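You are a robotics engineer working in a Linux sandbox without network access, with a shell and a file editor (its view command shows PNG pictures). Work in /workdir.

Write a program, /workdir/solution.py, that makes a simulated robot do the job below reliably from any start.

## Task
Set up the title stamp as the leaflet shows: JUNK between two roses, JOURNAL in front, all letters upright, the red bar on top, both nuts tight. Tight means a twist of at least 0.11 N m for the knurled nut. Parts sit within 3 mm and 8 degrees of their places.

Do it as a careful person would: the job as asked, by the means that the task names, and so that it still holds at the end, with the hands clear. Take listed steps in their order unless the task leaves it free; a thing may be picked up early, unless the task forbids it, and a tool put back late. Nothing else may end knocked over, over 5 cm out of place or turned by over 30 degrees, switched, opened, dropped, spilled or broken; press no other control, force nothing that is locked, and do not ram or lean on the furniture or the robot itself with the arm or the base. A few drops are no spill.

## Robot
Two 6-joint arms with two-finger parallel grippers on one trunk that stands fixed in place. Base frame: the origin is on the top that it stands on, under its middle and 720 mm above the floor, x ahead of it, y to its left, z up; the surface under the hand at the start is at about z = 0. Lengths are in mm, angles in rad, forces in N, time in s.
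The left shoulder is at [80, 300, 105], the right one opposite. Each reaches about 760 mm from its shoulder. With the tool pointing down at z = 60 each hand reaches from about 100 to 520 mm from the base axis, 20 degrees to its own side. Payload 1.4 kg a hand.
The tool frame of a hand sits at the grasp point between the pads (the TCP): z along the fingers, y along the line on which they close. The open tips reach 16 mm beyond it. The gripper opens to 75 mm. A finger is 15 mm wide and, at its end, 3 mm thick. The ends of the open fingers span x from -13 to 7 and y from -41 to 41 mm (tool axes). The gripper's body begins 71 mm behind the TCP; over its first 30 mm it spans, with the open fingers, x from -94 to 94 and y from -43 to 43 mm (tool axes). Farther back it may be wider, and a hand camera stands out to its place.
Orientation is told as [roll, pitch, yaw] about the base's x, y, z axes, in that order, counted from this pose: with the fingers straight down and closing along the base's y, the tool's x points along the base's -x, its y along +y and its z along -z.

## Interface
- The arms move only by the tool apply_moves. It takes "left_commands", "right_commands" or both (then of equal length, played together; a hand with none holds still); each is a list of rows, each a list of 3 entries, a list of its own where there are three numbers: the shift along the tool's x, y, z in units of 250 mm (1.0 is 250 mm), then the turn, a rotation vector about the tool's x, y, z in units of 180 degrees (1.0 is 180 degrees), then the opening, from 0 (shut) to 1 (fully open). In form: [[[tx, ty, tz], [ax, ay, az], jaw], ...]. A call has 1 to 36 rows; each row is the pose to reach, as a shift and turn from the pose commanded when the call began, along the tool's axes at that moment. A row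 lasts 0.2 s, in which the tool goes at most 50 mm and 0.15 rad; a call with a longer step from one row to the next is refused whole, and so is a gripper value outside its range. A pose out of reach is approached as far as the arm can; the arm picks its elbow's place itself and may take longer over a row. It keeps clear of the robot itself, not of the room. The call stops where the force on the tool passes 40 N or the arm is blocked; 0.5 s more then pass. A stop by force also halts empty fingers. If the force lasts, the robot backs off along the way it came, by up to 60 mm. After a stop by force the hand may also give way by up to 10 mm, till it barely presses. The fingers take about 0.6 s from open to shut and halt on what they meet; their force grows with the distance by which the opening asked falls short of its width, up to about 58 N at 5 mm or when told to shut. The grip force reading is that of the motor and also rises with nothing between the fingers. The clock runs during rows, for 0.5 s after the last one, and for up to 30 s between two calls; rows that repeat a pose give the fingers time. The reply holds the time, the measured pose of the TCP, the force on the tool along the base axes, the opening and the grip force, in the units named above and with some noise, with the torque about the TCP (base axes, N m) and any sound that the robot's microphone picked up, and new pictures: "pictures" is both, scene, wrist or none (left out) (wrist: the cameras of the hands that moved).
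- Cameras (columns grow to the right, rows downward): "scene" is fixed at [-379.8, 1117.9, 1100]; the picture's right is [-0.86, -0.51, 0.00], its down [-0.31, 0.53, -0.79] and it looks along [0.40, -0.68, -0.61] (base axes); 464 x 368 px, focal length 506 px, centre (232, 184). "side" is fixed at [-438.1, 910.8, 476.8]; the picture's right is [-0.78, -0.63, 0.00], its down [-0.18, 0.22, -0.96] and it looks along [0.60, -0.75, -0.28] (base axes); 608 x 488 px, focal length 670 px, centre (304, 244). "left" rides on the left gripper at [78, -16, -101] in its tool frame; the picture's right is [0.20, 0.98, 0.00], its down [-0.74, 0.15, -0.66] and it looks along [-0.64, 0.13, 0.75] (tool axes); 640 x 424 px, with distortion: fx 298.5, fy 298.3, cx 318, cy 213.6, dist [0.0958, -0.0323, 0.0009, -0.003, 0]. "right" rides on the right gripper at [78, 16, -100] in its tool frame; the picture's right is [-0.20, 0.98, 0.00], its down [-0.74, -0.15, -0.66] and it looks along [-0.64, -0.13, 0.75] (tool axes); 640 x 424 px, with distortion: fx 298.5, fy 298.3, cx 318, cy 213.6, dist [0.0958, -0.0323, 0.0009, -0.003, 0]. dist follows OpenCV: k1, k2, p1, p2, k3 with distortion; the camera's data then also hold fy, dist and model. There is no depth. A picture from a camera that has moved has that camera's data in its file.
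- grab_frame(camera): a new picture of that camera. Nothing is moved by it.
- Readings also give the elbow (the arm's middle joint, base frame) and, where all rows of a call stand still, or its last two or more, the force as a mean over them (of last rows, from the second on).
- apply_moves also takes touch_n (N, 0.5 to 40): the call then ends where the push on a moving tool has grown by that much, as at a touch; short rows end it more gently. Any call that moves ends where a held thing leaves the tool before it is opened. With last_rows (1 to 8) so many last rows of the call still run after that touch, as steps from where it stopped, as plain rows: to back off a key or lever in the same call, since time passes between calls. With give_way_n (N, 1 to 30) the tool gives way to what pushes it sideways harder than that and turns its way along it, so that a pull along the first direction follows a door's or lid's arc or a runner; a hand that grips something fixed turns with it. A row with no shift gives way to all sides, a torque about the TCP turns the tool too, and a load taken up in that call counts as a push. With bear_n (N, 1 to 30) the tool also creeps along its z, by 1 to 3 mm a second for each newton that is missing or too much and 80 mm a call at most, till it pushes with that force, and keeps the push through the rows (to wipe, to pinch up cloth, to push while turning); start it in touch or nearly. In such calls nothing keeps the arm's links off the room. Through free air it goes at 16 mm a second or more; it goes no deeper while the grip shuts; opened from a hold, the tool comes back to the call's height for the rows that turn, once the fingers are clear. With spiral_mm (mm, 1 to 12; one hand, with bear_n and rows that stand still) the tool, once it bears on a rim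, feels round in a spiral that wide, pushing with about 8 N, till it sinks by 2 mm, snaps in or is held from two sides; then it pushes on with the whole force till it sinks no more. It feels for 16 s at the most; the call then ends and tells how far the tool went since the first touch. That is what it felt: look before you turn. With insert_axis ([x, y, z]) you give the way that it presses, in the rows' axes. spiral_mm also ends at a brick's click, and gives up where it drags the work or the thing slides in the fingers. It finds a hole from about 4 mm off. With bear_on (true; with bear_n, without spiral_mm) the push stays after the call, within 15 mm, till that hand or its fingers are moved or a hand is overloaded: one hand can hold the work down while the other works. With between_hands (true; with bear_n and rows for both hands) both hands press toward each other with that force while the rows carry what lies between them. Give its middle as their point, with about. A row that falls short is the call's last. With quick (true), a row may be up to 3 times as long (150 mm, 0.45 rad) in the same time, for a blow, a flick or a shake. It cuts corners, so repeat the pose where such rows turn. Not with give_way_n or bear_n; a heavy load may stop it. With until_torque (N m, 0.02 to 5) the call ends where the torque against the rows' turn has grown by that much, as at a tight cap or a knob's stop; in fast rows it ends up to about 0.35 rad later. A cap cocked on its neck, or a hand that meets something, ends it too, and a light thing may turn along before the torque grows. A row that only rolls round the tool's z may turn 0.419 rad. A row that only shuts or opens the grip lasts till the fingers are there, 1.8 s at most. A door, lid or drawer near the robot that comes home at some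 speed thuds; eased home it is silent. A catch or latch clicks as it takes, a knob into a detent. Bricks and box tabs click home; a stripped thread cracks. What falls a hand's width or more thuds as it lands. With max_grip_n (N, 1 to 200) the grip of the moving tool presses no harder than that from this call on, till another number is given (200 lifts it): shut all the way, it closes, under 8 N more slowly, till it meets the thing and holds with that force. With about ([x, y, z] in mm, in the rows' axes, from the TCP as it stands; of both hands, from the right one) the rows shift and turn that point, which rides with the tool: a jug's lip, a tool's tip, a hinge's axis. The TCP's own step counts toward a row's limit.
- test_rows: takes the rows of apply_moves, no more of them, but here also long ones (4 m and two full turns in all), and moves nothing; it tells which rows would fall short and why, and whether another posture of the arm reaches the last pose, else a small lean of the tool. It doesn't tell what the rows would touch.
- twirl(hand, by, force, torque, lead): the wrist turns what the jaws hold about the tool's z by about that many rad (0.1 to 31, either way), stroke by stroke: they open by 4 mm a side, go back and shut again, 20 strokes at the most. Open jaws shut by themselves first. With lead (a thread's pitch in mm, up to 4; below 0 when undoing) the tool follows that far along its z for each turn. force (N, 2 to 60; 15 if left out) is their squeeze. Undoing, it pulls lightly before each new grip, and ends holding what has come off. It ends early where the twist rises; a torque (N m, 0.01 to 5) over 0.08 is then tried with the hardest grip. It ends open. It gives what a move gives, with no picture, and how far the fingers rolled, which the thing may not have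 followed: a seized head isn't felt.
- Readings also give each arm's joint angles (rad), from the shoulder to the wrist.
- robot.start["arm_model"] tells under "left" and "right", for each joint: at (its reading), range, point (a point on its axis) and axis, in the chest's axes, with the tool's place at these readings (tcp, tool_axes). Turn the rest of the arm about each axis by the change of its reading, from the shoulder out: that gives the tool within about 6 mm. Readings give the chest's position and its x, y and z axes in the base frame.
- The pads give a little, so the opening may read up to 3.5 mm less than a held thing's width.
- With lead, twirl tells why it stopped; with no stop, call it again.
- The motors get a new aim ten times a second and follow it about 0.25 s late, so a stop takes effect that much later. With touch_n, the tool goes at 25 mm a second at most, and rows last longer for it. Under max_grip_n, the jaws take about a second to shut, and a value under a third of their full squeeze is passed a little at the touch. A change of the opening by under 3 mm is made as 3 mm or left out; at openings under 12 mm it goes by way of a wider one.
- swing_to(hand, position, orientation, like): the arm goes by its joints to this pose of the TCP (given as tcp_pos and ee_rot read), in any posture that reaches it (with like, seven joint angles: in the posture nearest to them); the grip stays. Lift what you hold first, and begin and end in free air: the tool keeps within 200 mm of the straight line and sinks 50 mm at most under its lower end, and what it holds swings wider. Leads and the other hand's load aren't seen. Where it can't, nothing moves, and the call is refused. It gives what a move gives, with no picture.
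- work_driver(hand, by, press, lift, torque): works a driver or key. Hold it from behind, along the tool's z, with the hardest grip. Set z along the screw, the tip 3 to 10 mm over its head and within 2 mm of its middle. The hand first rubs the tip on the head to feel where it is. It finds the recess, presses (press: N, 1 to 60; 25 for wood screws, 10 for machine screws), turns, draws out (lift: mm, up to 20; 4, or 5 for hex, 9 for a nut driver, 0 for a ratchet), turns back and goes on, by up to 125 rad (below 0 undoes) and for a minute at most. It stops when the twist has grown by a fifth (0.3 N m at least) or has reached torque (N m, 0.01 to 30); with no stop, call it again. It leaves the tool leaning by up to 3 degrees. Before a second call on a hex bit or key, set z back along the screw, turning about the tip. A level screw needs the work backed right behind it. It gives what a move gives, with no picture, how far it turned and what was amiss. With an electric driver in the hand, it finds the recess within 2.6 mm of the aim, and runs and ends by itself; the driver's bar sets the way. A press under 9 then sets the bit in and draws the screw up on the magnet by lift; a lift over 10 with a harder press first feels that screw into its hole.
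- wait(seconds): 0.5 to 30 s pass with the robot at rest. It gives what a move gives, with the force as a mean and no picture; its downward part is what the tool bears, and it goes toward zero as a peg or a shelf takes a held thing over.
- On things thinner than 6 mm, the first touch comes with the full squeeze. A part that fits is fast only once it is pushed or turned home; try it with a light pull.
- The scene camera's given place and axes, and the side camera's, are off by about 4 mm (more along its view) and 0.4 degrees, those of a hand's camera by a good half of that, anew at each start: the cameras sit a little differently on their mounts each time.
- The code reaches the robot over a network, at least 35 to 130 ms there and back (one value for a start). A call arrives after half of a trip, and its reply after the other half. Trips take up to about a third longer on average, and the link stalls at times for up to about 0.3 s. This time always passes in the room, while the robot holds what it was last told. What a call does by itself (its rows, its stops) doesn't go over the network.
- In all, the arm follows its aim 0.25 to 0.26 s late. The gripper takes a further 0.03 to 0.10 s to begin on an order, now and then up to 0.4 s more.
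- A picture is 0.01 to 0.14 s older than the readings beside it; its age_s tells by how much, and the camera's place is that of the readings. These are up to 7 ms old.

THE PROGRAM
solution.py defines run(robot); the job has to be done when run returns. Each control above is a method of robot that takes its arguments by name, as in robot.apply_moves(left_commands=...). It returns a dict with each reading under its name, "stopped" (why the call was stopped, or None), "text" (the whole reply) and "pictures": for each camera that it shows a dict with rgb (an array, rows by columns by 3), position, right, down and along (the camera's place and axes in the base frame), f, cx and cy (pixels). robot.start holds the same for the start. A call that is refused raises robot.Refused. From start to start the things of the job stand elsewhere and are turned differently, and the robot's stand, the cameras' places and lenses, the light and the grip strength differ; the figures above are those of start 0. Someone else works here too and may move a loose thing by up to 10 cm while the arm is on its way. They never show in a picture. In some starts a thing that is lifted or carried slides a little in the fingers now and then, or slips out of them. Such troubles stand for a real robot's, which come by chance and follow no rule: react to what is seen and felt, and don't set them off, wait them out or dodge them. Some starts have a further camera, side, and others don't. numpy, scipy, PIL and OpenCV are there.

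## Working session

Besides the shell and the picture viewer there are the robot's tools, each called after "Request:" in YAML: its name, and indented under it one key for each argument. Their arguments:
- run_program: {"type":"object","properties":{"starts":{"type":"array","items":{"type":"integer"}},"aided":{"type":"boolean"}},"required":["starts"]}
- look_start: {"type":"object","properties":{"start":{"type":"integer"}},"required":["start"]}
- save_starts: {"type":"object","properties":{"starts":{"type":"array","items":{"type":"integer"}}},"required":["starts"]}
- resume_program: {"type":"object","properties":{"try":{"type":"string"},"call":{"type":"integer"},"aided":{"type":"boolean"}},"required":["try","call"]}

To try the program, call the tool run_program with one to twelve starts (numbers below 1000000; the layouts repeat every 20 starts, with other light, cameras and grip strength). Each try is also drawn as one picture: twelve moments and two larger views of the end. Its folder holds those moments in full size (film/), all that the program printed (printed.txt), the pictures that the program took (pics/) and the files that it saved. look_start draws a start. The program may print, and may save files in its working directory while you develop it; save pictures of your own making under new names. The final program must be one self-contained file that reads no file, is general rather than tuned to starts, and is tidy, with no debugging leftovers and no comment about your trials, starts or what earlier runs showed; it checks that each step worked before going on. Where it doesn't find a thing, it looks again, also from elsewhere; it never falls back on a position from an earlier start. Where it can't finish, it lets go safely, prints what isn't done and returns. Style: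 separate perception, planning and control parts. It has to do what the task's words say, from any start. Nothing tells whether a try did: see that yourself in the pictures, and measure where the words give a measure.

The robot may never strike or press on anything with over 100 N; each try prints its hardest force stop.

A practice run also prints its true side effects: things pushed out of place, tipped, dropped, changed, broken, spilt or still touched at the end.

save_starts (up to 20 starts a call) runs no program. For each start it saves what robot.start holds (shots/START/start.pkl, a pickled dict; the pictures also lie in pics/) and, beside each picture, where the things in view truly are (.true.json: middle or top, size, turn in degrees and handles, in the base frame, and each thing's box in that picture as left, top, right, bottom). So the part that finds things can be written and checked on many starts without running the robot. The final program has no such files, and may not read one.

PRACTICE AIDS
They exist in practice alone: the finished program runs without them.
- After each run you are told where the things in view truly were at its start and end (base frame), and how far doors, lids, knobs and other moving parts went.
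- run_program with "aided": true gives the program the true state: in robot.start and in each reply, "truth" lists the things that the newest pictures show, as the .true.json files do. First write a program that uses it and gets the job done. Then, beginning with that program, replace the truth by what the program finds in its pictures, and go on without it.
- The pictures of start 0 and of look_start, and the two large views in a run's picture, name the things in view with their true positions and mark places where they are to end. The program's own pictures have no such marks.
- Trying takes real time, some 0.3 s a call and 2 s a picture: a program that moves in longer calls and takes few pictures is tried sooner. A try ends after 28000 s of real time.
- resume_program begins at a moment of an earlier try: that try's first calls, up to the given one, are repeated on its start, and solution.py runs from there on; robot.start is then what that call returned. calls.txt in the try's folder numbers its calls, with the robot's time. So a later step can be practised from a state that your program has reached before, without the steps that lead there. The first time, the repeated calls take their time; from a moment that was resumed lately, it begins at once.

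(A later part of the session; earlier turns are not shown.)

```bash
cd /workdir; cat src/m_scene.py src/n_plan.py src/p_arm.py
```

```text
# ======================================================================================
# What is known of the loose things
# ======================================================================================

class Scene:
    """The loose things where they were last seen."""

    def __init__(self):
        self.holder, self.things = Holder(), []
        self.lost_at = np.zeros(2)      # where a thing was last missed

    def all_of(self, kind):
        return [thing for thing in self.things if isinstance(thing, kind)]

    def near(self, kind, point, radius):
        found = [t for t in self.all_of(kind) if np.linalg.norm(t.pose[:2, 3] - np.asarray(point)[:2]) < radius]
        return found[0] if found else None

    def boxes(self, but=None):
        return [box for thing in self.things if thing is not but for box in thing.boxes()]

    def obstacles(self, but=None):
        return FIXED_BOXES + self.boxes(but)

    def forget(self, thing):
        self.things.remove(thing)
        self.lost_at = thing.pose[:2, 3]

    def note(self, thing):
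        """Enters a thing that has just been seen, in place of what was thought to be there."""
        known = self.near(type(thing), thing.pose[:3, 3], np.inf if isinstance(thing, Bar) else 10)
        if known:
            known.__dict__.update(thing.__dict__)
        else:
            self.things.append(thing)

    def take_in(self, view):
        """Enters all that a picture shows."""
        if not view.fitted:
            return
        for label in find_labels(view):
            self.note(Stamp(label.glyph, label.pose))
        for nut in find_nuts(view, self.obstacles()):
            self.note(nut)
        bar = find_bar(view, FIXED_BOXES + [box for stamp in self.all_of(Stamp) for box in stamp.boxes()])
        if bar:
            self.note(bar)

    def locate(self, thing, view):
        return thing.locate(view, self.obstacles(but=thing))

    def locate_holder(self, view):
        fit = fit_lying(view, self.holder, spread((0.4, 0.4, 0.001), (0.001, 0.001, 0.2)), self.obstacles())
        if fit.count >= 25 and fit.support > 0.5:
            self.holder.pose = fit.pose


# ======================================================================================
# Planning: grasps, routes and places to look from
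# ======================================================================================

CARRY_Z = LABEL_Z + 8.0         # nothing of the hand or its load travels lower than this
GROUND = [Box.standing(np.mean(MAT_X), 0, (np.ptp(MAT_X) / 2, MAT_Y[1]), MAT_Z, -50),
          Box.standing(0, 0, (900, 900), 0, -50)] + [Box.standing(*block) for block in BLOCKS]


class Handling:
    """How one kind of thing is taken and set down.

    grasps: the tool's poses in the thing's frame, each with a cost.
    grip: the squeeze. room, slack: how much wider than the thing the hand opens to take it, to let it go.
    lift: how far it is raised straight up. marks: the points of it that have to meet their places.
    """

    def __init__(self, grasps, grip, room, slack, lift, marks):
        self.grasps, self.grip, self.room, self.slack, self.lift = grasps, grip, room, slack, lift
        self.marks = np.array(marks, float)


def grasps_at(point, pads, yaws, leans, yaw_cost=lambda yaw: 0.0):
    """Grasps that bring one of some points of the pads to a point of the thing."""
    return [(tool_pose(*point, yaw, np.radians(lean)) @ pose(-np.array(pad)), abs(lean) / 6 + yaw_cost(yaw))
            for pad, yaw, lean in itertools.product(pads, np.arange(yaws) * 2 * np.pi / yaws, leans)]


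HANDLING = {
    Stamp: Handling(grasps_at((0, 0, -5), [(-2, 0, 11), (-3.5, 0, 11), (-5, 0, 11)], 4, (0, 8, 16)),
                    grip=30, room=16, slack=6, lift=50, marks=[(0, 0, -STAMP_LENGTH)]),
    Bar: Handling(grasps_at((0, 0, np.mean(KNOB_Z)), [(-2, 0, 7)], 8, (0, 10, 20, -10, -20),
                            yaw_cost=lambda yaw: 8 * abs(np.sin(yaw))),
                  grip=40, room=16, slack=12, lift=25, marks=[(0, y, -BAR_THICK) for y in (STUD_Y, -STUD_Y)]),
    Nut: Handling(grasps_at((0, 0, -KNURL_HEIGHT / 2), [(0, 0, 12)], 12, (0, 10)),
                  grip=30, room=14, slack=10, lift=25, marks=[(0, 0, -NUT_HEIGHT)]),
}


class Seat:
    """A place for a thing: its poses there (all equally good), given in the frame of `on` or of the kit.

    depth: how far the thing goes in below the rim. play: how far off it may be at the rim.
    """

    def __init__(self, place, turns=1, depth=0.0, play=2.0, on=None):
        self.places = [place @ level_pose(0, 0, 0, i * 2 * np.pi / turns) for i in range(turns)]
        self.depth, self.play, self.on = depth, play, on

    def goal(self, index=0):
        return self.places[index] if self.on is None else self.on.pose @ self.places[index]

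    def height(self):
        """From how high above its place the thing comes straight down."""
        return self.depth + 10.0


class Pocket(Seat):
    def __init__(self, glyph, x, y, holder):
        super().__init__(pose((x, y, LABEL_Z)), 4 if glyph == "*" else 1, HOLDER_Z - MAT_Z, 0.65, holder)
        self.glyph = glyph

    def height(self):
        return CARRY_Z - MAT_Z


@functools.lru_cache
def hand_points(opening):
    """Points on the fingers and on the underside of the gripper's body, in the tool frame."""
    heights, far, thick = np.transpose(FINGER[::-1])
    fingers = [(x, sign * (opening / 2 + y), z) for z in np.arange(16, -63, -3.0) for sign in (1, -1)
               for x in np.linspace(np.interp(z, heights, far), FINGER_NEAR, 6)
               for y in (0, np.interp(z, heights, thick))]
    body = itertools.product(np.linspace(-94, 94, 25), np.linspace(-43, 43, 12), [-71])
    camera = itertools.product(np.linspace(55, 105, 6), np.linspace(-45, 45, 10), [-85, -105])
    return np.array(fingers + list(body) + list(camera))


def clearance(points, obstacles, enough=8.0):
    """The least distance between the points and the obstacles, or `enough` if it is more."""
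    points = points[points[:, 2] < max(box.top for box in obstacles) + enough]
    if not len(points):
        return enough
    low, high = points.min(0) - enough, points.max(0) + enough
    near = [box for box in obstacles if (box.high > low).all() and (box.low < high).all()]
    return min([enough] + [box.distance(points).min() for box in near])


def stance_cost(arm, tool, opening, obstacles):
    """How awkward it is for the hand to stand there; infinite where it would touch something."""
    roll = abs(arm.roll_of(tool))
    room = clearance(carry(tool, hand_points(opening)), obstacles, 4.0) if roll < 2.05 else 0.0
    if room < 0.5:
        return np.inf
    return 0.5 * (4 - room) ** 2 + (roll / 1.5) ** 4 + (np.linalg.norm(tool[:2, 3] - arm.base()[:2]) / 380) ** 4


class Transfer:
    """One way for one arm to take a thing to a seat."""

    def __init__(self, cost, arm, thing, grasp, seat, index):
        self.cost, self.arm, self.thing, self.grasp, self.seat, self.index = cost, arm, thing, grasp, seat, index

    def is_in_reach(self):
        pick, put = self.thing.pose @ self.grasp, self.seat.goal(self.index) @ self.grasp
        return all(self.arm.reaches(tool) for tool in
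                   (raised(put, self.seat.height()), raised(pick, HANDLING[type(self.thing)].lift), put, pick))


def plan_transfer(arms, thing, seat, obstacles):
    """The best way to take the thing to the seat without setting it down in between, or None."""
    handling, options = HANDLING[type(thing)], []
    for arm, (grasp, cost) in itertools.product(arms, handling.grasps):
        cost += stance_cost(arm, thing.pose @ grasp, thing.WIDTH + handling.room, obstacles)
        for index in range(len(seat.places) if cost < np.inf else 0):
            tool = seat.goal(index) @ grasp
            at_seat = max(stance_cost(arm, tool, thing.WIDTH + extra, obstacles) for extra in (0, handling.slack))
            options.append(Transfer(cost + at_seat, arm, thing, grasp, seat, index))
    options = sorted((option for option in options if option.cost < np.inf), key=lambda option: option.cost)
    return next((option for option in options if option.is_in_reach()), None)


def free_places(thing, obstacles, cost):
    """Lists of poses in which the thing can stand on the mat, spot by spot in the order of their cost."""
    points = np.concatenate([box.points() for box in at_origin(thing).boxes()])
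    others = [box for box in obstacles if box.top > MAT_Z]
    for spot in sorted(map(np.array, itertools.product((-70.0, 75.0), np.arange(-240.0, 241, 30))), key=cost):
        places = [level_pose(*spot, MAT_Z - points[:, 2].min(), quarter * np.pi / 2) for quarter in range(4)]
        yield [place for place in places if clearance(carry(place, points), others, 15) >= 15]


def plan_relay(arms, thing, seat, obstacles):
    """A way to set the thing down on the mat so that it can then be taken to the seat, or None."""
    def cost(spot):
        way = np.linalg.norm(thing.pose[:2, 3] - spot) + np.linalg.norm(seat.goal()[:2, 3] - spot)
        return way + 3 * max(np.linalg.norm(arm.base()[:2] - spot) for arm in arms)

    moved = copy.copy(thing)
    for places in itertools.islice(filter(None, free_places(thing, obstacles, cost)), 8):
        options = []
        for moved.pose in places:
            first = plan_transfer(arms, thing, Seat(moved.pose), obstacles)
            second = first and plan_transfer(arms, moved, seat, obstacles)
            if second:
                first.cost += second.cost + 4
                options.append(first)
        if options:
            return min(options, key=lambda option: option.cost)
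    return None


def plan_set_down(arm, obstacles):
    """A free place nearby for what the hand holds, or None."""
    for places in free_places(arm.load, obstacles, lambda spot: np.linalg.norm(spot - arm.tool[:2, 3])):
        for place in places:
            tool = place @ inverse(arm.grip)
            if stance_cost(arm, tool, arm.load.WIDTH + 12, obstacles) < 6 and arm.reaches(raised(tool, 10)):
                return Seat(place)
    return None


def plan_next(arms, scene, things, seats):
    """The next move toward filling the first seat, from things that would all do for all the seats."""
    def best(thing, seat):
        obstacles = GROUND + scene.obstacles(but=thing)
        return plan_transfer(arms, thing, seat, obstacles) or plan_relay(arms, thing, seat, obstacles)

    plans = [[best(thing, seat) for thing in things] for seat in seats[:len(things)]]
    choices = [[row[i] for row, i in zip(plans, order)]
               for order in itertools.permutations(range(len(things)), len(plans))]
    choices = [choice for choice in choices if choice and choice[0]]
    return min(choices, key=lambda choice: sum(plan.cost if plan else 99 for plan in choice), default=[None])[0]


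def at_origin(thing):
    twin = copy.copy(thing)
    twin.pose = np.eye(4)
    return twin


def eased(arm, tool):
    """The pose, with the hand leant away from its arm as far as it takes to reach it."""
    bearing = arm.bearing(tool[:3, 3])
    for lean in np.arange(0, 0.6, 0.05):
        leant = nudged(tool, np.r_[0, 0, 0, lean * np.sin(bearing), -lean * np.cos(bearing), 0])
        if arm.reaches(leant):
            return leant
    return tool


def plan_route(arm, goal, obstacles):
    """Waypoints that lead up, across and down to the goal, clear of everything."""
    points = hand_points(round(max(arm.opening, arm.width())))
    if arm.load:
        points = np.concatenate([points] + [carry(arm.grip, box.points()) for box in at_origin(arm.load).boxes()])
    for floor in np.arange(CARRY_Z, CARRY_Z + 70, 6):
        ends = [eased(arm, raised(tool, max(0, floor - carry(tool, points)[:, 2].min()))) for tool in (arm.tool, goal)]
        if all(clearance(carry(tool, points), obstacles) > 6 for tool in [ends[0]] + arm.between(*ends, 8)):
            break
    way = [end for end, near in zip(ends, (arm.tool, goal)) if np.linalg.norm(twist_to(end, near)[:3]) > 2]
    return way + [goal]


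def plan_look(arms, point, height=130.0, turn=0.0):
    """The arm and the pose from which to look at a point; `turn` gives another side to see it from."""
    arm = min(arms, key=lambda arm: np.linalg.norm(arm.base()[:2] - point[:2]))
    yaw = np.clip(0, arm.bearing(point) - 1.0, arm.bearing(point) + 1.0) + turn
    return arm, eased(arm, tool_pose(point[0] + 10 * np.cos(yaw), point[1] + 10 * np.sin(yaw), height, yaw))


# ======================================================================================
# Control: one arm
# ======================================================================================

class Arm:
    """Moves one hand to true poses in the kit frame, and keeps track of it by its camera."""
    ROW_SHIFT, ROW_TURN, ROW_ROLL, ROWS = 42.0, 0.13, 0.41, 22
    MOST_LAG = np.array([5, 5, 5, 0.025, 0.025, 0.025])

    def __init__(self, robot, side, scene):
        self.robot, self.side, self.scene = robot, side, scene
        self.kinematics = Kinematics(robot.start, side)
        self.tracker, self.locked = Tracker(self.kinematics, np.eye(4)), False
        self.reply, self.opening = robot.start, FULL_OPENING
        self.command = self.reading()
        self.view = View(robot.start["pictures"][side], side, robot.start)
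        self.nominal = self.mount = inverse(self.command) @ self.view.read
        self.tool, self.lag = self.command, np.zeros(6)
        self.load, self.grip = None, None       # what the hand holds, and its pose in the tool frame

    def reading(self):
        axes = Rotation.from_euler("xyz", self.reply[self.side + "_ee_rot"]).as_matrix() @ TOOL_DOWN
        return pose(self.reply[self.side + "_tcp_pos"], axes)

    def width(self):
        return self.reply[self.side + "_width"]

    def base(self):
        """Where the arm stands, in the kit frame."""
        return carry(inverse(self.tracker.kit), self.kinematics.points[0])

    def bearing(self, point):
        return np.arctan2(*(np.asarray(point)[:2] - self.base()[:2])[::-1])

    def roll_of(self, tool):
        """How far the wrist is turned from its middle."""
        return wrapped(yaw_of(tool[:3, :3] @ TOOL_DOWN) - self.bearing(tool[:3, 3]))

    def margin(self, tool):
        return self.tracker.readings_for(tool @ self.mount, self.nominal)[1]

    def reaches(self, tool):
        return self.margin(tool) > 0.04

    def holds(self, thing):
        return -4 < self.width() - thing.WIDTH < 3

    def _command_for(self, tool):
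        angles, _ = self.tracker.readings_for(tool @ self.mount, self.nominal)
        if angles is None:
            return self.command @ inverse(self.tool) @ tool
        return self.kinematics.forward(angles)

    def between(self, start, goal, step):
        """Poses along the straight way; the hand turns the way round that its wrist allows."""
        def split(tool):
            upright = tool[:3, :3] @ TOOL_DOWN
            bearing = self.bearing(tool[:3, 3])
            yaw = bearing + wrapped(yaw_of(upright) - bearing)
            return np.r_[tool[:3, 3], yaw, turn_of(rotation((0, 0, -yaw)) @ upright)]

        first, change = split(start), split(goal) - split(start)
        count = int(max(np.linalg.norm(change[:3]) / step, np.linalg.norm(change[3:]) / self.ROW_TURN)) + 1
        stages = [first + change * i / count for i in range(1, count + 1)]
        return [pose(s[:3], rotation((0, 0, s[3])) @ rotation(s[4:]) @ TOOL_DOWN) for s in stages]

    def move(self, *waypoints, opening=None, look=False, fine=False, step=ROW_SHIFT, hold=1, **options):
        """Goes through the waypoints; returns why it was stopped, or None.

        A fine move counts from where the hand was last seen, which cancels the joints' lag.
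        """
        if opening is not None:
            self.opening = opening
        lag = np.clip(twist_to(self._command_for(self.tool), self.command), -self.MOST_LAG, self.MOST_LAG) * fine
        commands, start = [], self.tool
        for goal in waypoints:
            commands += [nudged(self._command_for(tool), lag) for tool in self.between(start, goal, step)]
            commands += commands[-1:] * hold
            start = goal
        commands = commands or [self.command] * hold
        while commands:
            rows = self._rows(commands)
            self.call("apply_moves", look and not commands, **{self.side + "_commands": rows}, **options)
            stopped = self.reply["stopped"]
            if stopped:
                if look and commands:
                    self.look()
                return stopped
        return None

    def roll(self, angle, step=ROW_ROLL, look=False, **options):
        """Turns the hand about its own axis, clockwise from above; returns why it was stopped, or None."""
        angles = np.linspace(0, angle, int(abs(angle) / step) + 2)[1:]
        rows = [[[0, 0, 0], [0, 0, float(part / np.pi)], float(self.opening / FULL_OPENING)] for part in angles]
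        self.command = self.command @ turned((0, 0, angle))
        self.call("apply_moves", look, **{self.side + "_commands": rows}, **options)
        return self.reply["stopped"]

    def _rows(self, commands):
        """Takes the first commands off the list, as the rows of one call."""
        origin, rows = inverse(self.command), []
        while commands and len(rows) < self.ROWS:
            twist = twist_to(self.command, commands[0])
            excess = max(np.linalg.norm(twist[:3]) / 48, np.linalg.norm(twist[3:]) / 0.145)
            self.command = commands.pop(0) if excess <= 1 else nudged(self.command, twist / excess)
            relative = origin @ self.command
            rows.append([(relative[:3, 3] / 250).tolist(), (turn_of(relative) / np.pi).tolist(),
                         float(self.opening / FULL_OPENING)])
            if np.linalg.norm(rows[-1][1]) > 0.9:
                break
        return rows

    def call(self, control, look=False, **arguments):
        """Runs one of the robot's controls and takes in its reply."""
        if control == "apply_moves":
            arguments["pictures"] = "wrist" if look else "none"
        self.reply = getattr(self.robot, control)(**arguments)
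        if self.reply["stopped"] or "bear_n" in arguments:
            self.command = self.reading()
        if look:
            self._take_in(self.reply)
        else:
            angles = np.array(self.reply[self.side + "_joint angles"])[self.kinematics.joints]
            self.tool = self.tracker.camera(self.reading() @ self.nominal, angles) @ inverse(self.mount)

    def look(self):
        self.move(look=True)

    def _take_in(self, reply):
        self.view = View(reply["pictures"][self.side], self.side, reply)
        self.view.mask_hand(self.mount)
        if self.locked:
            if self.load:
                angles = self.view.angles[self.kinematics.joints]
                self.load.pose = self.tracker.camera(self.view.read, angles) @ inverse(self.mount) @ self.grip
            locate(self.view, self.tracker, self.scene.holder, self.scene.boxes())
        self.tool = self.view.camera @ inverse(self.mount)
        if self.load:
            self.load.pose = self.tool @ self.grip

    def calibrate(self):
        """Finds the camera's true place on the hand from the last picture of the open fingers."""
        offset = measure_mount(self.view, self.nominal)
        self.view.mask_hand(self.mount)
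        if offset is not None:
            self.mount = self.nominal @ nudged(np.eye(4), offset)
            self.tool = self.view.camera @ inverse(self.mount)
        return offset is not None

    def lock(self):
        """Finds the kit in the last picture."""
        tracker = lock_on(self.view, self.kinematics)
        if tracker:
            self.tracker, self.locked = tracker, True
        else:
            self.view.camera = self.view.read
        self.tool = self.view.camera @ inverse(self.mount)
        return self.locked
```

```bash
cd /workdir; cat src/q_skills.py src/z_run.py dev/dbg.py dev/load.py dev/sum.py dev/show.sh dev/build.sh
```

```text
# ======================================================================================
# Control: taking, seating and screwing
# ======================================================================================

class Setback(Exception):
    """A step went wrong in a way that looking again and starting it anew may mend."""


class Hands:
    """Both arms; one works while the other keeps out of its way."""
    FIRST_LOOKS = [(270, 110, -0.3), (270, 30, -0.3), (220, 110, -0.6), (330, 110, -0.3), (270, 200, -0.6)]

    def __init__(self, robot, scene):
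        self.scene, self.busy = scene, None
        self.arms = [Arm(robot, side, scene) for side in SIDES]

    def find_bearings(self):
        """Has each arm measure its camera's mount and find the kit."""
        for arm in self.arms:
            sign = SIDES[arm.side]
            calibrated = arm.calibrate()
            self.use(arm)
            for x, y, yaw in self.FIRST_LOOKS:
                arm.move(tool_pose(x, sign * y, 150, sign * yaw), opening=0 if calibrated else None, look=True)
                calibrated = calibrated or arm.calibrate()
                if calibrated and arm.lock():
                    break
            else:
                raise Setback(f"the {arm.side} hand's camera doesn't find the holder")

    def use(self, arm):
        busy, self.busy = self.busy, None
        if busy and busy is not arm:
            home = inverse(busy.tracker.kit) @ tool_pose(215, SIDES[busy.side] * 320, 140)
            busy.move(*plan_route(busy, home, self.scene.obstacles()))
        self.busy = arm

    def travel(self, arm, goal, opening=None):
        self.use(arm)
        if opening is not None:
            arm.opening = opening
        stopped = arm.move(*plan_route(arm, goal, self.scene.obstacles(but=arm.load)), look=True)
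        self.check_hold(arm)
        if stopped:
            raise Setback(stopped)

    def look_at(self, point, **options):
        arm, tool = plan_look(self.arms, np.array(point, float), **options)
        self.travel(arm, tool, opening=0)
        return arm.view

    def check_hold(self, arm):
        if arm.load and not arm.holds(arm.load):
            thing, arm.load = arm.load, None
            self.scene.forget(thing)
            raise Setback(f"the {thing} slipped out")

    def take(self, arm, thing, grasp):
        handling = HANDLING[type(thing)]

        def sight():
            if not self.scene.locate(thing, arm.view):
                self.scene.forget(thing)
                raise Setback(f"the {thing} isn't where it was")

        def approach(height, tolerance, **options):
            for _ in range(4):
                miss = twist_to(arm.tool, raised(thing.pose @ grasp, height))
                if (np.abs(miss) < (tolerance, tolerance, 2 * tolerance, 0.05, 0.05, 0.05)).all():
                    return
                arm.move(raised(thing.pose @ grasp, height), fine=True, look=True, **options)
                self.scene.locate(thing, arm.view)
            if np.abs(twist_to(arm.tool, raised(thing.pose @ grasp, height))[:3]).max() > 3 * tolerance:
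                raise Setback(f"the hand can't get at the {thing}")

        self.travel(arm, raised(thing.pose @ grasp, 25), opening=thing.WIDTH + handling.room)
        sight()
        approach(25, 3.5)
        approach(0, 1.1, touch_n=10)
        before = arm.tool
        arm.move(opening=0, look=True, max_grip_n=handling.grip)
        if not arm.holds(thing):
            raise Setback(f"the hand missed the {thing}")
        if arm.tool[2, 3] - before[2, 3] > 0.8:     # it may have lifted the thing by an unknown part of that
            arm.move(opening=thing.WIDTH + handling.slack)
            arm.move(opening=0, look=True, max_grip_n=handling.grip)
        for locate_first in (False, True):
            if locate_first:
                self.scene.locate(thing, arm.view)
            arm.grip = inverse(arm.tool) @ thing.pose
            arm.grip[1, 3] = 0
            thing.pose = arm.tool @ arm.grip
        arm.load = thing
        arm.move(raised(arm.tool, handling.lift), fine=True, step=15, look=True)
        self.check_hold(arm)

    def review(self, arm):
        """After a move with a load: where the load and the holder now are."""
        self.check_hold(arm)
        slid = find_slip(arm.view, arm.tool, arm.load, self.scene.obstacles(but=arm.load))
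        if slid is not None:
            arm.load.pose, arm.grip = slid, inverse(arm.tool) @ slid
        self.scene.locate_holder(arm.view)

    def seat(self, arm, seat, index):
        """Brings the load over the seat, lets it in and lets go."""
        thing, handling = arm.load, HANDLING[type(arm.load)]

        def tool_at(height):
            return raised(seat.goal(index), height) @ inverse(arm.grip)

        def offsets():
            return carry(thing.pose, handling.marks) - carry(seat.goal(index), handling.marks)

        def go(height, **options):
            stopped = arm.move(tool_at(height), fine=True, look=True, **options)
            self.review(arm)
            return stopped

        def align(height, tolerance, **options):
            for _ in range(7):
                if np.abs(offsets()[:, :2]).max() < tolerance and np.abs(offsets()[:, 2] - height).max() < 2.5:
                    return
                go(height, **options)

        def is_in():
            return offsets()[:, 2].max() < max(seat.depth - 3, 2.0)

        self.travel(arm, tool_at(seat.height()))
        self.review(arm)
        align(seat.height(), 2.5)
        for attempt in range(5):
            align(seat.depth + 3, seat.play, touch_n=8)
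            go(-1, touch_n=8)
            if not is_in() and attempt % 2:
                arm.move(hold=10, look=True, bear_n=4, spiral_mm=3)
                self.review(arm)
            if is_in():
                break
            if offsets()[:, 2].min() > seat.depth + 5 and attempt:
                raise Setback(f"something is in the way of the {thing}")
            go(seat.depth + 5, touch_n=8)
        else:
            raise Setback(f"the {thing} won't go into its place")
        for _ in range(2):
            if offsets()[:, 2].max() > 2.5:
                go(-1, touch_n=10)
        self.let_go(arm)

    def let_go(self, arm):
        thing, arm.load = arm.load, None
        arm.move(opening=thing.WIDTH + HANDLING[type(thing)].slack, hold=2)
        arm.move(raised(arm.tool, 28), fine=True, look=True, step=15)

    def stand_by(self):
        """After a setback: sets down what is held, and brings the hand up."""
        arm = self.busy
        if arm is None or not arm.locked:
            return
        if arm.load is None:
            arm.move(opening=min(max(arm.width() + 8, arm.opening), FULL_OPENING), hold=2)
            arm.move(eased(arm, raised(arm.tool, max(0, 100 - arm.tool[2, 3]))), look=True, step=20)
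            return
        try:
            seat = plan_set_down(arm, GROUND + self.scene.obstacles(but=arm.load))
            if seat:
                self.seat(arm, seat, 0)
        except Setback:
            pass
        if arm.load:
            self.let_go(arm)

    def transfer(self, plan):
        self.take(plan.arm, plan.thing, plan.grasp)
        self.seat(plan.arm, plan.seat, plan.index)
        plan.thing.pose = plan.seat.goal(plan.index)

    def tighten(self, nut, stud_y):
        """Runs a nut that sits on its stud down, stroke by stroke, and tightens it."""
        stroke, down = 3.1, BAR_SEATED_Z + NUT_HEIGHT
        arm = min(self.arms, key=lambda arm: np.linalg.norm(arm.base()[:2] - (0, stud_y)))
        opening = nut.WIDTH + HANDLING[Nut].slack

        def tool_at(height):
            x, y, _ = carry(self.scene.holder.pose, (0, stud_y, 0))
            return tool_pose(x, y, nut.pose[2, 3] + 8 + height, arm.bearing((x, y)) + stroke / 2)

        def measure():
            self.scene.locate_holder(arm.view)
            nut.pose[:2, 3] = carry(self.scene.holder.pose, (0, stud_y, 0))[:2]
            if not measure_nut(arm.view, nut):
                raise Setback("the nut isn't on its stud")

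        def take_hold(force):
            for _ in range(4):
                measure()
                if (np.abs(twist_to(arm.tool, tool_at(0))[:3]) < 1.2).all():
                    break
                arm.move(tool_at(0), fine=True, look=True, touch_n=10)
            arm.move(opening=0, max_grip_n=force)
            if not arm.holds(nut):
                raise Setback("the hand missed the nut")

        def turn_back():
            arm.move(opening=opening)
            arm.roll(arm.roll_of(arm.tool) - stroke / 2, look=True)

        self.travel(arm, tool_at(18), opening=opening)
        for count in range(24):
            take_hold(15)
            if count < 2:
                stopped = arm.roll(stroke, step=0.3, bear_n=3)
            else:
                stopped = arm.roll(stroke, until_torque=0.12)
            nut.pose[2, 3] = max(down, nut.pose[2, 3] - LEAD * stroke / (2 * np.pi))
            turn_back()
            if stopped and nut.pose[2, 3] < down + 1.5:
                take_hold(30)
                stopped = arm.roll(0.6, step=0.02, until_torque=0.22)
                turn_back()
                if stopped:
                    arm.move(raised(arm.tool, 28), fine=True, look=True)
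                    return
        raise Setback("the nut doesn't get tight")


# ======================================================================================
# The job
# ======================================================================================

class Job:
    SURVEY = [(-15, 225), (90, 130), (90, 0), (90, -130), (-15, -225)]
    SEARCH = list(itertools.product((-70, 20, 110), (-330, -220, -110, 0, 110, 220, 330)))
    TRIES = 5

    def __init__(self, robot):
        self.scene = Scene()
        self.hands = Hands(robot, self.scene)
        self.pockets = [Pocket(*pocket, self.scene.holder) for pocket in POCKETS]
        self.undone = []

    def search(self, wanted):
        """Looks round until wanted() gives some things, and returns them."""
        points = sorted(self.SEARCH, key=lambda point: np.linalg.norm(self.scene.lost_at - point))
        for point, turn in itertools.product(points, (0, 1)):
            if wanted():
                break
            self.scene.take_in(self.hands.look_at(point, turn=-turn * np.sign(point[1] + 1)))
        if not wanted():
            raise Lost("not found")
        return wanted()

    def in_pocket(self, pocket):
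        return self.scene.near(Stamp, pocket.goal()[:3, 3], 5)

    def carry_to(self, things, seats):
        for _ in range(3):
            plan = plan_next(self.hands.arms, self.scene, things, seats)
            if plan is None:
                raise Lost("no way")
            self.hands.transfer(plan)
            if plan.seat is seats[0]:
                return plan
            things = [plan.thing]

    def set_stamp(self, pocket):
        def wanted():
            seated = [self.in_pocket(other) for other in self.pockets]
            return [s for s in self.scene.all_of(Stamp) if s.glyph == pocket.glyph and s not in seated]

        if self.in_pocket(pocket):
            return
        later = self.pockets[self.pockets.index(pocket):]
        plan = self.carry_to(self.search(wanted), [p for p in later if p.glyph == pocket.glyph and not self.in_pocket(p)])
        if not self.scene.locate(plan.thing, plan.arm.view):
            self.scene.forget(plan.thing)
            raise Setback("not seen in its pocket")

    def set_bar(self):
        seat = Seat(pose((0, 0, BAR_SEATED_Z)), 2, STUD_Z - SHOULDER_Z, 0.5, self.scene.holder)
        self.carry_to(self.search(lambda: self.scene.all_of(Bar)), [seat])

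    def set_nut(self, y):
        seat = Seat(pose((0, y, STUD_Z - PILOT + NUT_HEIGHT)), 12, PILOT, 0.4, self.scene.holder)
        if not self.scene.near(Nut, (0, y), 4):
            nuts = self.search(lambda: [nut for nut in self.scene.all_of(Nut) if nut.pose[2, 3] < BAR_SEATED_Z])
            self.carry_to([min(nuts, key=lambda nut: abs(nut.pose[1, 3] - y))], [seat])
        self.hands.tighten(self.scene.near(Nut, (0, y), 4), y)

    def persist(self, name, step, *arguments):
        for _ in range(self.TRIES):
            try:
                return step(*arguments)
            except Lost as lost:
                reason = lost
                break
            except Setback as setback:
                reason = setback
                self.hands.stand_by()
        self.undone.append(f"{name} ({reason})")

    def do(self):
        self.hands.find_bearings()
        for point in self.SURVEY[::-1]:
            self.scene.take_in(self.hands.look_at(point))
        for pocket in self.pockets:
            self.persist(pocket.glyph, self.set_stamp, pocket)
            if self.undone:
                print("not done:", self.undone)
                return
        self.persist("bar", self.set_bar)
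        for y in (STUD_Y, -STUD_Y):
            self.persist("nut", self.set_nut, y)
        self.hands.use(None)
        print("not done:", self.undone)


class Lost(Setback):
    pass


def run(robot):
    Job(robot).do()


# ---- development only ----
import pickle as _pickle, traceback as _tb, time as _time
LOG = []
_F = open("dbg.txt", "w") if __name__ != "__main__" else None
np.set_printoptions(suppress=True, linewidth=200, precision=1)
def dbg(*a):
    print(*a, file=_F, flush=True)
def _fmt(t): return np.r_[t[:3], np.degrees(t[3:])]
_O = [None]; _T0 = _time.time()
class _Spy:
    def __init__(s, robot):
        s.robot = robot; s.start = robot.start; s.Refused = robot.Refused; s.old = []
        if 'REPLAY' in globals():
            D = _pickle.load(open(f'/workdir/runs/{REPLAY[0]}/log.pkl', 'rb')); s.start = D['start']; s.old = D['log'][:REPLAY[1]]
        T = [t for t in s.start.get('truth', []) if 'stamp' in t['name']]
        if T:
            c = np.array([t['centre'] for t in T]); k = [t for t in T if t['name'] == 'letter k stamp']
            _O[0] = np.array(k[0]['centre']) - [35, -295, 27] if k else None
    def __getattr__(s, name):
        def f(**kw):
            if len(LOG) < len(s.old):
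                r = dict(s.old[len(LOG)]['r']); r['pictures'] = {k: {**p, 'rgb': cv2.imdecode(p['rgb'], 1)} for k, p in r['pictures'].items()}
            else:
                r = getattr(s.robot, name)(**kw)
            e = dict(n=len(LOG) + 1, name=name, kw=kw, r={k: v for k, v in r.items() if k != 'pictures'})
            e['r']['pictures'] = {k: {**p, 'rgb': cv2.imencode('.png', p['rgb'])[1]} for k, p in r.get('pictures', {}).items()}
            LOG.append(e)
            return r
        return f
def _truth_of(thing, r):
    T = r.get('truth')
    if not T or _O[0] is None: return ''
    key = {'rose stamp': 'rose'}.get(str(thing), 'letter ' + thing.glyph.lower() if isinstance(thing, Stamp) else str(thing))
    c = thing.boxes()[0].middle[:3, 3] if not isinstance(thing, Bar) else carry(thing.pose, (0, 0, 12))
    T = sorted((t for t in T if key in t['name']), key=lambda t: np.linalg.norm(t['centre'] - _O[0] - c))
    return f"TRUE d={T[0]['centre'] - _O[0] - c} tilt {T[0]['tilt']} vs {np.degrees(tilt_of(thing.pose)):.0f}" if T else 'TRUE -'
_call = Arm.call
def _logged_call(self, control, look=False, **kw):
    _call(self, control, look, **kw)
    e = LOG[-1]; r = self.reply; s = self.side
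    e.update(side=s, tool=self.tool, command=self.command, camera=self.view.camera if look else None, mount=self.mount, grip=self.grip, holder=self.scene.holder.pose,
             load=str(self.load) if self.load else None, things=[copy.deepcopy(t.__dict__) | {'cls': type(t).__name__, 'held': t is self.load} for t in self.scene.things])
    up = self.tool[:3, :3] @ TOOL_DOWN; yaw = yaw_of(up)
    extra = {k: v for k, v in r.items() if not k.startswith(('left_', 'right_', 'chest', 'stopped')) and 'joints allow' not in k and k not in ('text', 'time', 'pictures', 'truth')}
    opts = ''.join(' ' + k[:5] for k in ('touch_n', 'bear_n', 'spiral_mm', 'until_torque') if k in kw)
    dbg(f"#{e['n']} t={r['time']:.0f} {s[0]}{opts} {'PIC' if look else ''}{'' if not look or self.view.fitted else '(nofit)'} {self.tool[:3,3]} y={np.degrees(yaw):.0f} {np.degrees(turn_of(rotation((0,0,-yaw))@up))[:2]} "
        f"F={r[s+'_wrist_force']} w={r[s+'_width']} {(r['stopped'] or '')[:90]} {extra or ''} {'REACH' if 'reach' in r['text'] else ''}"
        + (f" m={carry(self.load.pose, HANDLING[type(self.load)].marks).ravel()} {_truth_of(self.load, r)}" if self.load and look else ''))
Arm.call = _logged_call
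_init = Setback.__init__
def _setback(self, *a):
    _init(self, *a); dbg('SETBACK', *a)
Setback.__init__ = _setback
_transfer = Hands.transfer
def _logged_transfer(self, p):
    dbg(f'== {p.thing} {p.arm.side} {p.thing.pose[:3, 3]} -> {p.seat.goal(p.index)[:3, 3]} lean {np.degrees(tilt_of(p.grasp)):.0f} cost {p.cost:.1f} holder {_fmt(twist_to(np.eye(4), self.scene.holder.pose))[[0, 1, 5]]} wall {_time.time() - _T0:.0f}')
    _transfer(self, p)
Hands.transfer = _logged_transfer
_run = run
def run(robot):
    robot = _Spy(robot)
    try:
        _run(robot)
    except Exception:
        dbg(_tb.format_exc()); print(_tb.format_exc()[-300:])
    finally:
        dbg(f'END wall {_time.time() - _T0:.0f} cpu {_time.process_time():.0f}')
        _pickle.dump(dict(start=robot.start, log=LOG), open('log.pkl', 'wb'))
import glob, pickle, sys, time
sys.path.insert(0,'/workdir/dev')
from mont import mont
for f in sorted(glob.glob('/workdir/src/[a-y]_*.py')): exec(compile(open(f).read(),f,'exec'))
np.set_printoptions(suppress=True, linewidth=170, precision=2)
def nominal(side):
    g=SIDES[side]
    return pose((78.33,-16.35*g,-100.95 if g>0 else -99.95),Rotation.from_matrix(np.array([[.203*g,.9792,0],[-.7388,.153*g,-.6563],[-.6427,.1333*g,.7545]]).T).as_matrix())
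def bgr(v,sc=1):
    im=(v.image[...,::-1]*255).astype(np.uint8)
    return cv2.resize(im,None,fx=sc,fy=sc,interpolation=cv2.INTER_CUBIC) if sc!=1 else im.copy()
def dots(im,uv,col=(0,0,255),sc=1,r=1):
    for u in uv:
        if np.abs(u).max()<2000: cv2.circle(im,tuple(np.round(((u+.5)*sc-.5)*16).astype(int)),int(16*r),col,-1,cv2.LINE_AA,4)
    return im
def drawfit(fit,sc=1,im=None):
    v=fit.view
    if im is None: im=bgr(v,sc)
    uv=v.pixels(carry(fit.to_camera(fit.values),fit.edges[:,:3]))
    if fit.count: dots(im,uv[fit.met],(0,255,0),sc); dots(im,uv[~fit.met],(0,0,255),sc)
    return im
def text(im,s,y=18): cv2.putText(im,s,(5,y),0,.55,(0,255,255),1,cv2.LINE_AA); return im
S5=(0,2,3,5,6,8,9,12,13,14,16,18)
def log5(s):
    L=pickle.load(open(f'/workdir/runs/005_start{s}/log.pkl','rb'))
    T=L[0]['r']['truth']; o=np.array([T[0]['centre'][0]-35,T[0]['centre'][1]-295,0]); V=[]
    for e in L[1:]:
        for k,p in e['r']['pictures'].items():
            v=View(p,k,e['r']); v.tag=e['tag']; v.truth=e['r']['truth']; v.mask_hand(nominal(k)); V.append(v)
    return L[0]['r'],o,V
def posed5(s):
    P=pickle.load(open('/tmp/poses5.pkl','rb')); st,o,V=log5(s)
    for side in SIDES:
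        W=[v for v in V if v.side==side]; W=W[1:]+W[:1]
        for v,e in zip(W,P[s,side]): v.camera=e[3]
    return st,o,V
def tname(t): return '*' if 'rose' in t['name'] else t['name'].split()[1].upper()
def loadrun(d):
    D=pickle.load(open(f'/workdir/runs/{d}/log.pkl','rb')); L={e['n']:e for e in D['log']}
    T=D['start'].get('truth')
    if T: k=[t for t in T if t['name']=='letter k stamp']; D['o']=np.array(k[0]['centre'])-[35,-295,27] if k else None
    return D,L
def viewof(e):
    s=e['side']; p=dict(e['r']['pictures'][s]); p['rgb']=cv2.imdecode(p['rgb'],1)
    v=View(p,s,e['r']); v.camera=e['camera']; v.mask_hand(e['mount']); v.fitted=True; v.mount=e['mount']; return v
def scatter(x,y,title,xr=None,yr=None,W=560,H=300,col=None):
    x=np.array(x);y=np.array(y); xr=xr or (x.min()-1e-6,x.max()+1e-6); yr=yr or (y.min()-1e-6,y.max()+1e-6)
    im=np.full((H,W,3),255,np.uint8); px=lambda a:int((a-xr[0])/(xr[1]-xr[0])*(W-20)+10); py=lambda b:int(H-10-(b-yr[0])/(yr[1]-yr[0])*(H-20))
    cv2.line(im,(px(0),0),(px(0),H),(190,190,190)); cv2.line(im,(0,py(0)),(W,py(0)),(190,190,190)); cv2.rectangle(im,(0,0),(W-1,H-1),(0,0,0))
    for i,(a,b) in enumerate(zip(x,y)): cv2.circle(im,(px(a),py(b)),2,(200,0,0) if col is None else col[i],-1)
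    cv2.putText(im,f'{title} x[{xr[0]:.2f},{xr[1]:.2f}] y[{yr[0]:.2f},{yr[1]:.2f}]',(5,15),0,.45,(0,0,200),1,cv2.LINE_AA); return im
def things_of(e):
    out=[]
    for t in e['things']:
        c=globals()[t['cls']]; o=c.__new__(c); o.__dict__.update(t); out.append(o)
    return out
def truth_near(e,o,thing):
    key={'rose stamp':'rose'}.get(str(thing),'letter '+thing.glyph.lower() if isinstance(thing,Stamp) else str(thing))
    c=thing.boxes()[0].middle[:3,3] if not isinstance(thing,Bar) else carry(thing.pose,(0,0,12))
    T=sorted((t for t in e['r'].get('truth') or [] if key in t['name']),key=lambda t:np.linalg.norm(t['centre']-o-c))
    return (T[0],T[0]['centre']-o-c) if T else (None,None)
# compact summary of runs: setbacks, outside moves, slips
exec(open('/workdir/dev/load.py').read())
import re
def short(n): return n.replace('letter ','').replace(' stamp','').replace('knurled ','').replace('pressure ','')
np.set_printoptions(precision=1)
for d in sys.argv[1:]:
    D,L=loadrun(d); lines=open(f'/workdir/runs/{d}/dbg.txt').read().split('\n'); print('==',d,lines[-2]); out=[]; n=0
    for l in lines:
        if l.startswith('#'): n=int(l.split()[0][1:])
        if l.startswith(('SETBACK','NOTE','Traceback')): out.append((n,l[:110]))
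    o=D.get('o')
    if o is not None:
        P=[[t['name'],np.array(t['centre'],float)-o,0] for t in D['start']['truth']]; prev=None
        for n,e in L.items():
            T=e['r'].get('truth') or []
            if e.get('camera') is None: continue
            for name in set(t['name'] for t in T):
                cs=[(np.array(t['centre'],float)-o,t) for t in T if t['name']==name]; ps=[p for p in P if p[0]==name]
                if not ps or len(cs)>len(ps): continue
                order=min(itertools.permutations(ps,len(cs)),key=lambda q:sum(np.linalg.norm(p[1]-c[0])**.5 for p,c in zip(q,cs)))
                for p,(c,t) in zip(order,cs):
                    if np.linalg.norm(c-p[1])>4:
                        near=min(np.linalg.norm(L[m]['tool'][:3,3]-p[1]) for m in range(max(1,p[2]),n+1) if 'tool' in L[m])
                        if near>40: out.append((n,f'MOVED {short(name)} {p[1]} -> {c} tilt {t["tilt"]} (hand {near:.0f} off)'))
                    p[1],p[2]=c,n
            h=[t for t in things_of(e) if t.held]
            if h:
                t,dd=truth_near(e,o,h[0])
                if t is None: continue
                g=inverse(e['tool']); c=carry(g,t['centre']-o); rel=t['tilt']-np.degrees(tilt_of(h[0].pose))
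                if prev is not None and prev[0]==e['load'] and np.linalg.norm(c-prev[1])>2.2: out.append((n,f'SLID {h[0]} by(tool) {c-prev[1]} tilt {t["tilt"]} z{e["tool"][2,3]:.0f} w{e["r"][e["side"]+"_width"]}'))
                prev=(e['load'],c)
            else: prev=None
    last=None;k=0
    for n,l in sorted(out):
        if l[:22]!=last and k<14: print('  #%d %s'%(n,l)); k+=1
        last=l[:22]
#!/bin/bash
# show.sh run from to
awk -v a="$2" -v b="$3" '/^#/{n=substr($1,2)+0} n>=a && n<=b' /workdir/runs/$1/dbg.txt | sed -E 's/stopped in row ([0-9]+)[^=]*(m=|$)/STOP\1 \2/; s/  +/ /g; s/\[ /[/g; s/ t=[0-9]+//; s/TRUE //; s/touch/T/; s/PIC/P/; s/ \]/]/g; s/, /,/g' | cut -c1-${4:-175}
#!/bin/bash
# usage: build.sh [final] [extra file]
cd /workdir
if [ "$1" = final ]; then cat src/[a-z]_*.py > solution.py; else cat src/[a-y]_*.py ${1:-src/z_run.py} dev/dbg.py > solution.py; fi
python3 -c "import ast;ast.parse(open('solution.py').read())" && wc -l solution.py
```

```bash
cd /workdir; dev/show.sh 014_start12 24 50 | head -40; echo; dev/show.sh 014_start14 96 112 | head -24
```

```text
#24 l [5.4 296. 139.2] y=-3 [0.3 -0.] F=[-0.2,0.1,-1.2] w=20.3 
#25 r P [-27. -251.4 78.5] y=90 [0.5 -8.1] F=[0.3,0.5,0.5] w=29.9 
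#26 r T P [-26.6 -251.2 54.] y=90 [0.2 -8.3] F=[-0.9,0.5,0.7] w=29.9 
#27 r T P [-25.6 -250.6 52.5] y=90 [0.3 -7.9] F=[0.1,-0.4,0.3] w=29.9 
#28 r P [-24.9 -250.6 52.6] y=90 [0.2 -8.] F=[-0.6,-0.6,0.0] w=13.3 
#29 r P [-23.3 -249.5 104.1] y=90 [-0.1 -8.2] F=[-0.9,-1.1,-0.1] w=13.3 m=[-23.2 -242.8 57.6] d=[0.3 -1.1 0.4] tilt 0 vs 0
#30 r P [18. 20. 101.3] y=90 [0.9 -7.2] F=[0.7,1.8,1.3] w=13.3 m=[17.4 25.9 54.7] d=[0.3 -1.1 0.3] tilt 1 vs 1
#31 r P [19.7 22.4 100.5] y=90 [0.4 -7.8] F=[-0.4,-0.4,0.0] w=13.3 m=[19.5 28.8 53.9] d=[0.4 -0.9 0.1] tilt 0 vs 0
#32 r T P [20.8 23.2 74.] y=89 [0. -8.2] F=[0.9,0.9,-0.3] w=13.3 m=[20.9 29.9 27.5] d=[0.1 -0.8 0.5] tilt 0 vs 0
#33 r T P [20.5 21.4 69.7] y=89 [0.1 -7.9] F=[0.7,1.9,0.1] w=13.3 m=[20.7 27.8 23.1] d=[0.4 -0.8 -0.1] tilt 0 vs 0
#34 r T P [21. 22.3 54.2] y=89 [-0.2 -8.5] F=[0.0,0.6,1.3] w=13.3 m=[21.3 29.2 7.7] d=[-0.2 -1. 0.3] tilt 0 vs 1
#35 r [22. 20.8 53.4] y=89 [-0.3 -8.3] F=[0.2,0.6,0.6] w=20.3 
#36 r P [22.1 24.3 80.2] y=89 [-0.2 -8.4] F=[-1.6,-1.8,-1.3] w=20.3 
== stamp U right [-45.1 -314.8 48.] -> [-70. -30. 48.] lean 0 cost 6.1 holder [-0.2 -0. 0.1] wall 90
#37 r P [-48.5 -318.7 80.2] y=36 [0.2 -0.7] F=[1.4,0.2,1.4] w=30.2 
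#38 r T P [-49.5 -320.5 76.8] y=36 [-0.2 0.2] F=[1.6,0.4,2.4] w=30.2 STOP1 
#39 r T P [-49.5 -320.6 76.5] y=36 [-0.3 0.4] F=[1.5,-0.4,1.1] w=30.2 STOP1 
#40 r T P [-49.3 -321.2 76.4] y=36 [-0.6 0.6] F=[2.3,1.0,3.2] w=30.2 STOP1 
#41 r T P [-50.6 -321.6 76.5] y=36 [-0.8 1.] F=[7.4,2.7,8.0] w=30.2 STOP1 
SETBACK the hand can't get at the stamp U
#42 r [-50.3 -322.3 77.] y=36 [-0.9 1.1] F=[8.5,3.5,9.3] w=38.2 
#43 r P [-49.7 -322.4 98.] y=36 [-1. 0.6] F=[-0.9,0.7,-1.2] w=38.2 
== stamp U right [-44.9 -314.6 48.] -> [-70. -30. 48.] lean 0 cost 6.1 holder [-0.2 -0. 0.1] wall 101
#44 r P [-50.4 -317.2 77.9] y=36 [0.1 -0.] F=[7.4,1.0,9.1] w=29.4 
#45 r T P [-50.3 -318. 77.6] y=36 [-0.1 0.3] F=[3.1,1.5,5.6] w=29.4 STOP2 
#46 r T P [-50.1 -318.9 77.3] y=36 [-0.4 0.5] F=[4.0,2.4,5.6] w=29.4 STOP1 
#47 r T P [-49.9 -319.8 77.] y=36 [-0.7 0.8] F=[4.5,1.1,6.5] w=29.4 STOP1 
#48 r T P [-49.9 -320.3 76.8] y=35 [-0.7 0.9] F=[4.8,2.0,7.0] w=29.4 STOP1 
SETBACK the hand can't get at the stamp U
#49 r [-49.8 -320.6 77.1] y=35 [-0.7 1.2] F=[1.9,1.8,5.6] w=37.4 
#50 r P [-50. -320.3 97.3] y=35 [-0.6 1.3] F=[0.1,0.0,-1.4] w=37.4 
== stamp U right [-44.9 -314.6 48.] -> [-70. -30. 48.] lean 0 cost 6.1 holder [-0.2 -0. 0.1] wall 111

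#96 l P [33. 295.7 55.2] y=-0 [-0.2 -0.2] F=[3.0,-0.3,4.9] w=13.2 
#97 l P [35.3 296.4 102.7] y=-0 [-0.2 -0.5] F=[1.0,-0.1,-1.9] w=13.2 m=[38.1 296.4 53.5] d=[-0. -0.4 -0.5] tilt 1 vs 0
#98 l P [19.3 -45.5 103.9] y=-91 [0. -0.8] F=[-0.9,2.7,-1.1] w=13.2 m=[19.5 -48.6 54.7] d=[-0.4 0.3 0.3] tilt 1 vs 1
#99 l T P [19. -43.6 76.1] y=-91 [-0.6 0.2] F=[-0.7,-0.1,1.2] w=13.2 m=[18.6 -45.7 26.8] d=[0.2 0.9 0.2] tilt 1 vs 1
#100 l T P [20.7 -45.1 74.] y=-91 [-0.4 -0.] F=[-2.4,2.6,-1.5] w=13.2 m=[20.4 -47.5 24.8] d=[-0.5 0.6 0.2] tilt 1 vs 0
#101 l T P [21.3 -45.7 55.6] y=-91 [-0.2 -0.3] F=[-0.1,0.2,1.0] w=13.2 m=[21.2 -48.3 6.3] d=[-0.2 0.3 0.7] tilt 1 vs 0
#102 l [23. -45.5 53.5] y=-91 [-0.1 -0.1] F=[1.4,-1.9,-0.4] w=20.2 
#103 l P [22.4 -47.5 80.4] y=-91 [-0.1 -0.5] F=[-0.4,-0.6,-0.2] w=20.2 
== stamp J left [-25.1 295.4 48.] -> [-21. 56.8 48.] lean 0 cost 0.4 holder [-0.2 -0.3 -0.2] wall 235
#104 l P [-28.3 294.9 80.1] y=-0 [-0.1 -0.1] F=[0.2,0.8,1.1] w=30.2 
#105 l T P [-27.4 295.2 70.3] y=-0 [-0.1 0.] F=[-0.5,0.2,1.8] w=30.2 {'left hand out of reach,approached as far as the arm can': "row 1 (row 1: the arm would meet the robot's 
#106 l T P [-27.4 295.2 70.3] y=-0 [-0.1 0.] F=[-0.4,-0.1,1.1] w=30.2 {'left hand out of reach,approached as far as the arm can': "row 1 (row 1: the arm would meet the robot's
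#107 l T P [-27.5 295.5 69.9] y=-1 [-0.2 0.2] F=[-0.6,-0.2,1.4] w=30.2 
#108 l T P [-27.5 294.3 69.2] y=-1 [-0.1 0.1] F=[-0.2,-0.4,-1.4] w=30.2 
SETBACK the hand can't get at the stamp J
#109 l [-27.2 294. 69.1] y=-1 [0. 0.2] F=[0.1,0.2,0.2] w=38.2 
#110 l P [-27.5 294.5 120.8] y=-1 [-0.1 -0.] F=[0.0,-0.6,-0.9] w=38.2 
== stamp J left [-24.8 295.1 48.] -> [-21. 56.8 48.] lean 0 cost 0.4 holder [-0.2 -0.3 -0.2] wall 244
#111 l P [-29.7 294.6 101.1] y=-1 [-0.1 0.2] F=[1.1,0.1,2.0] w=30.1 
#112 l P [-26.4 296.5 95.9] y=0 [-0.1 -0.1] F=[-0.1,-0.4,1.2] w=30.1 
```

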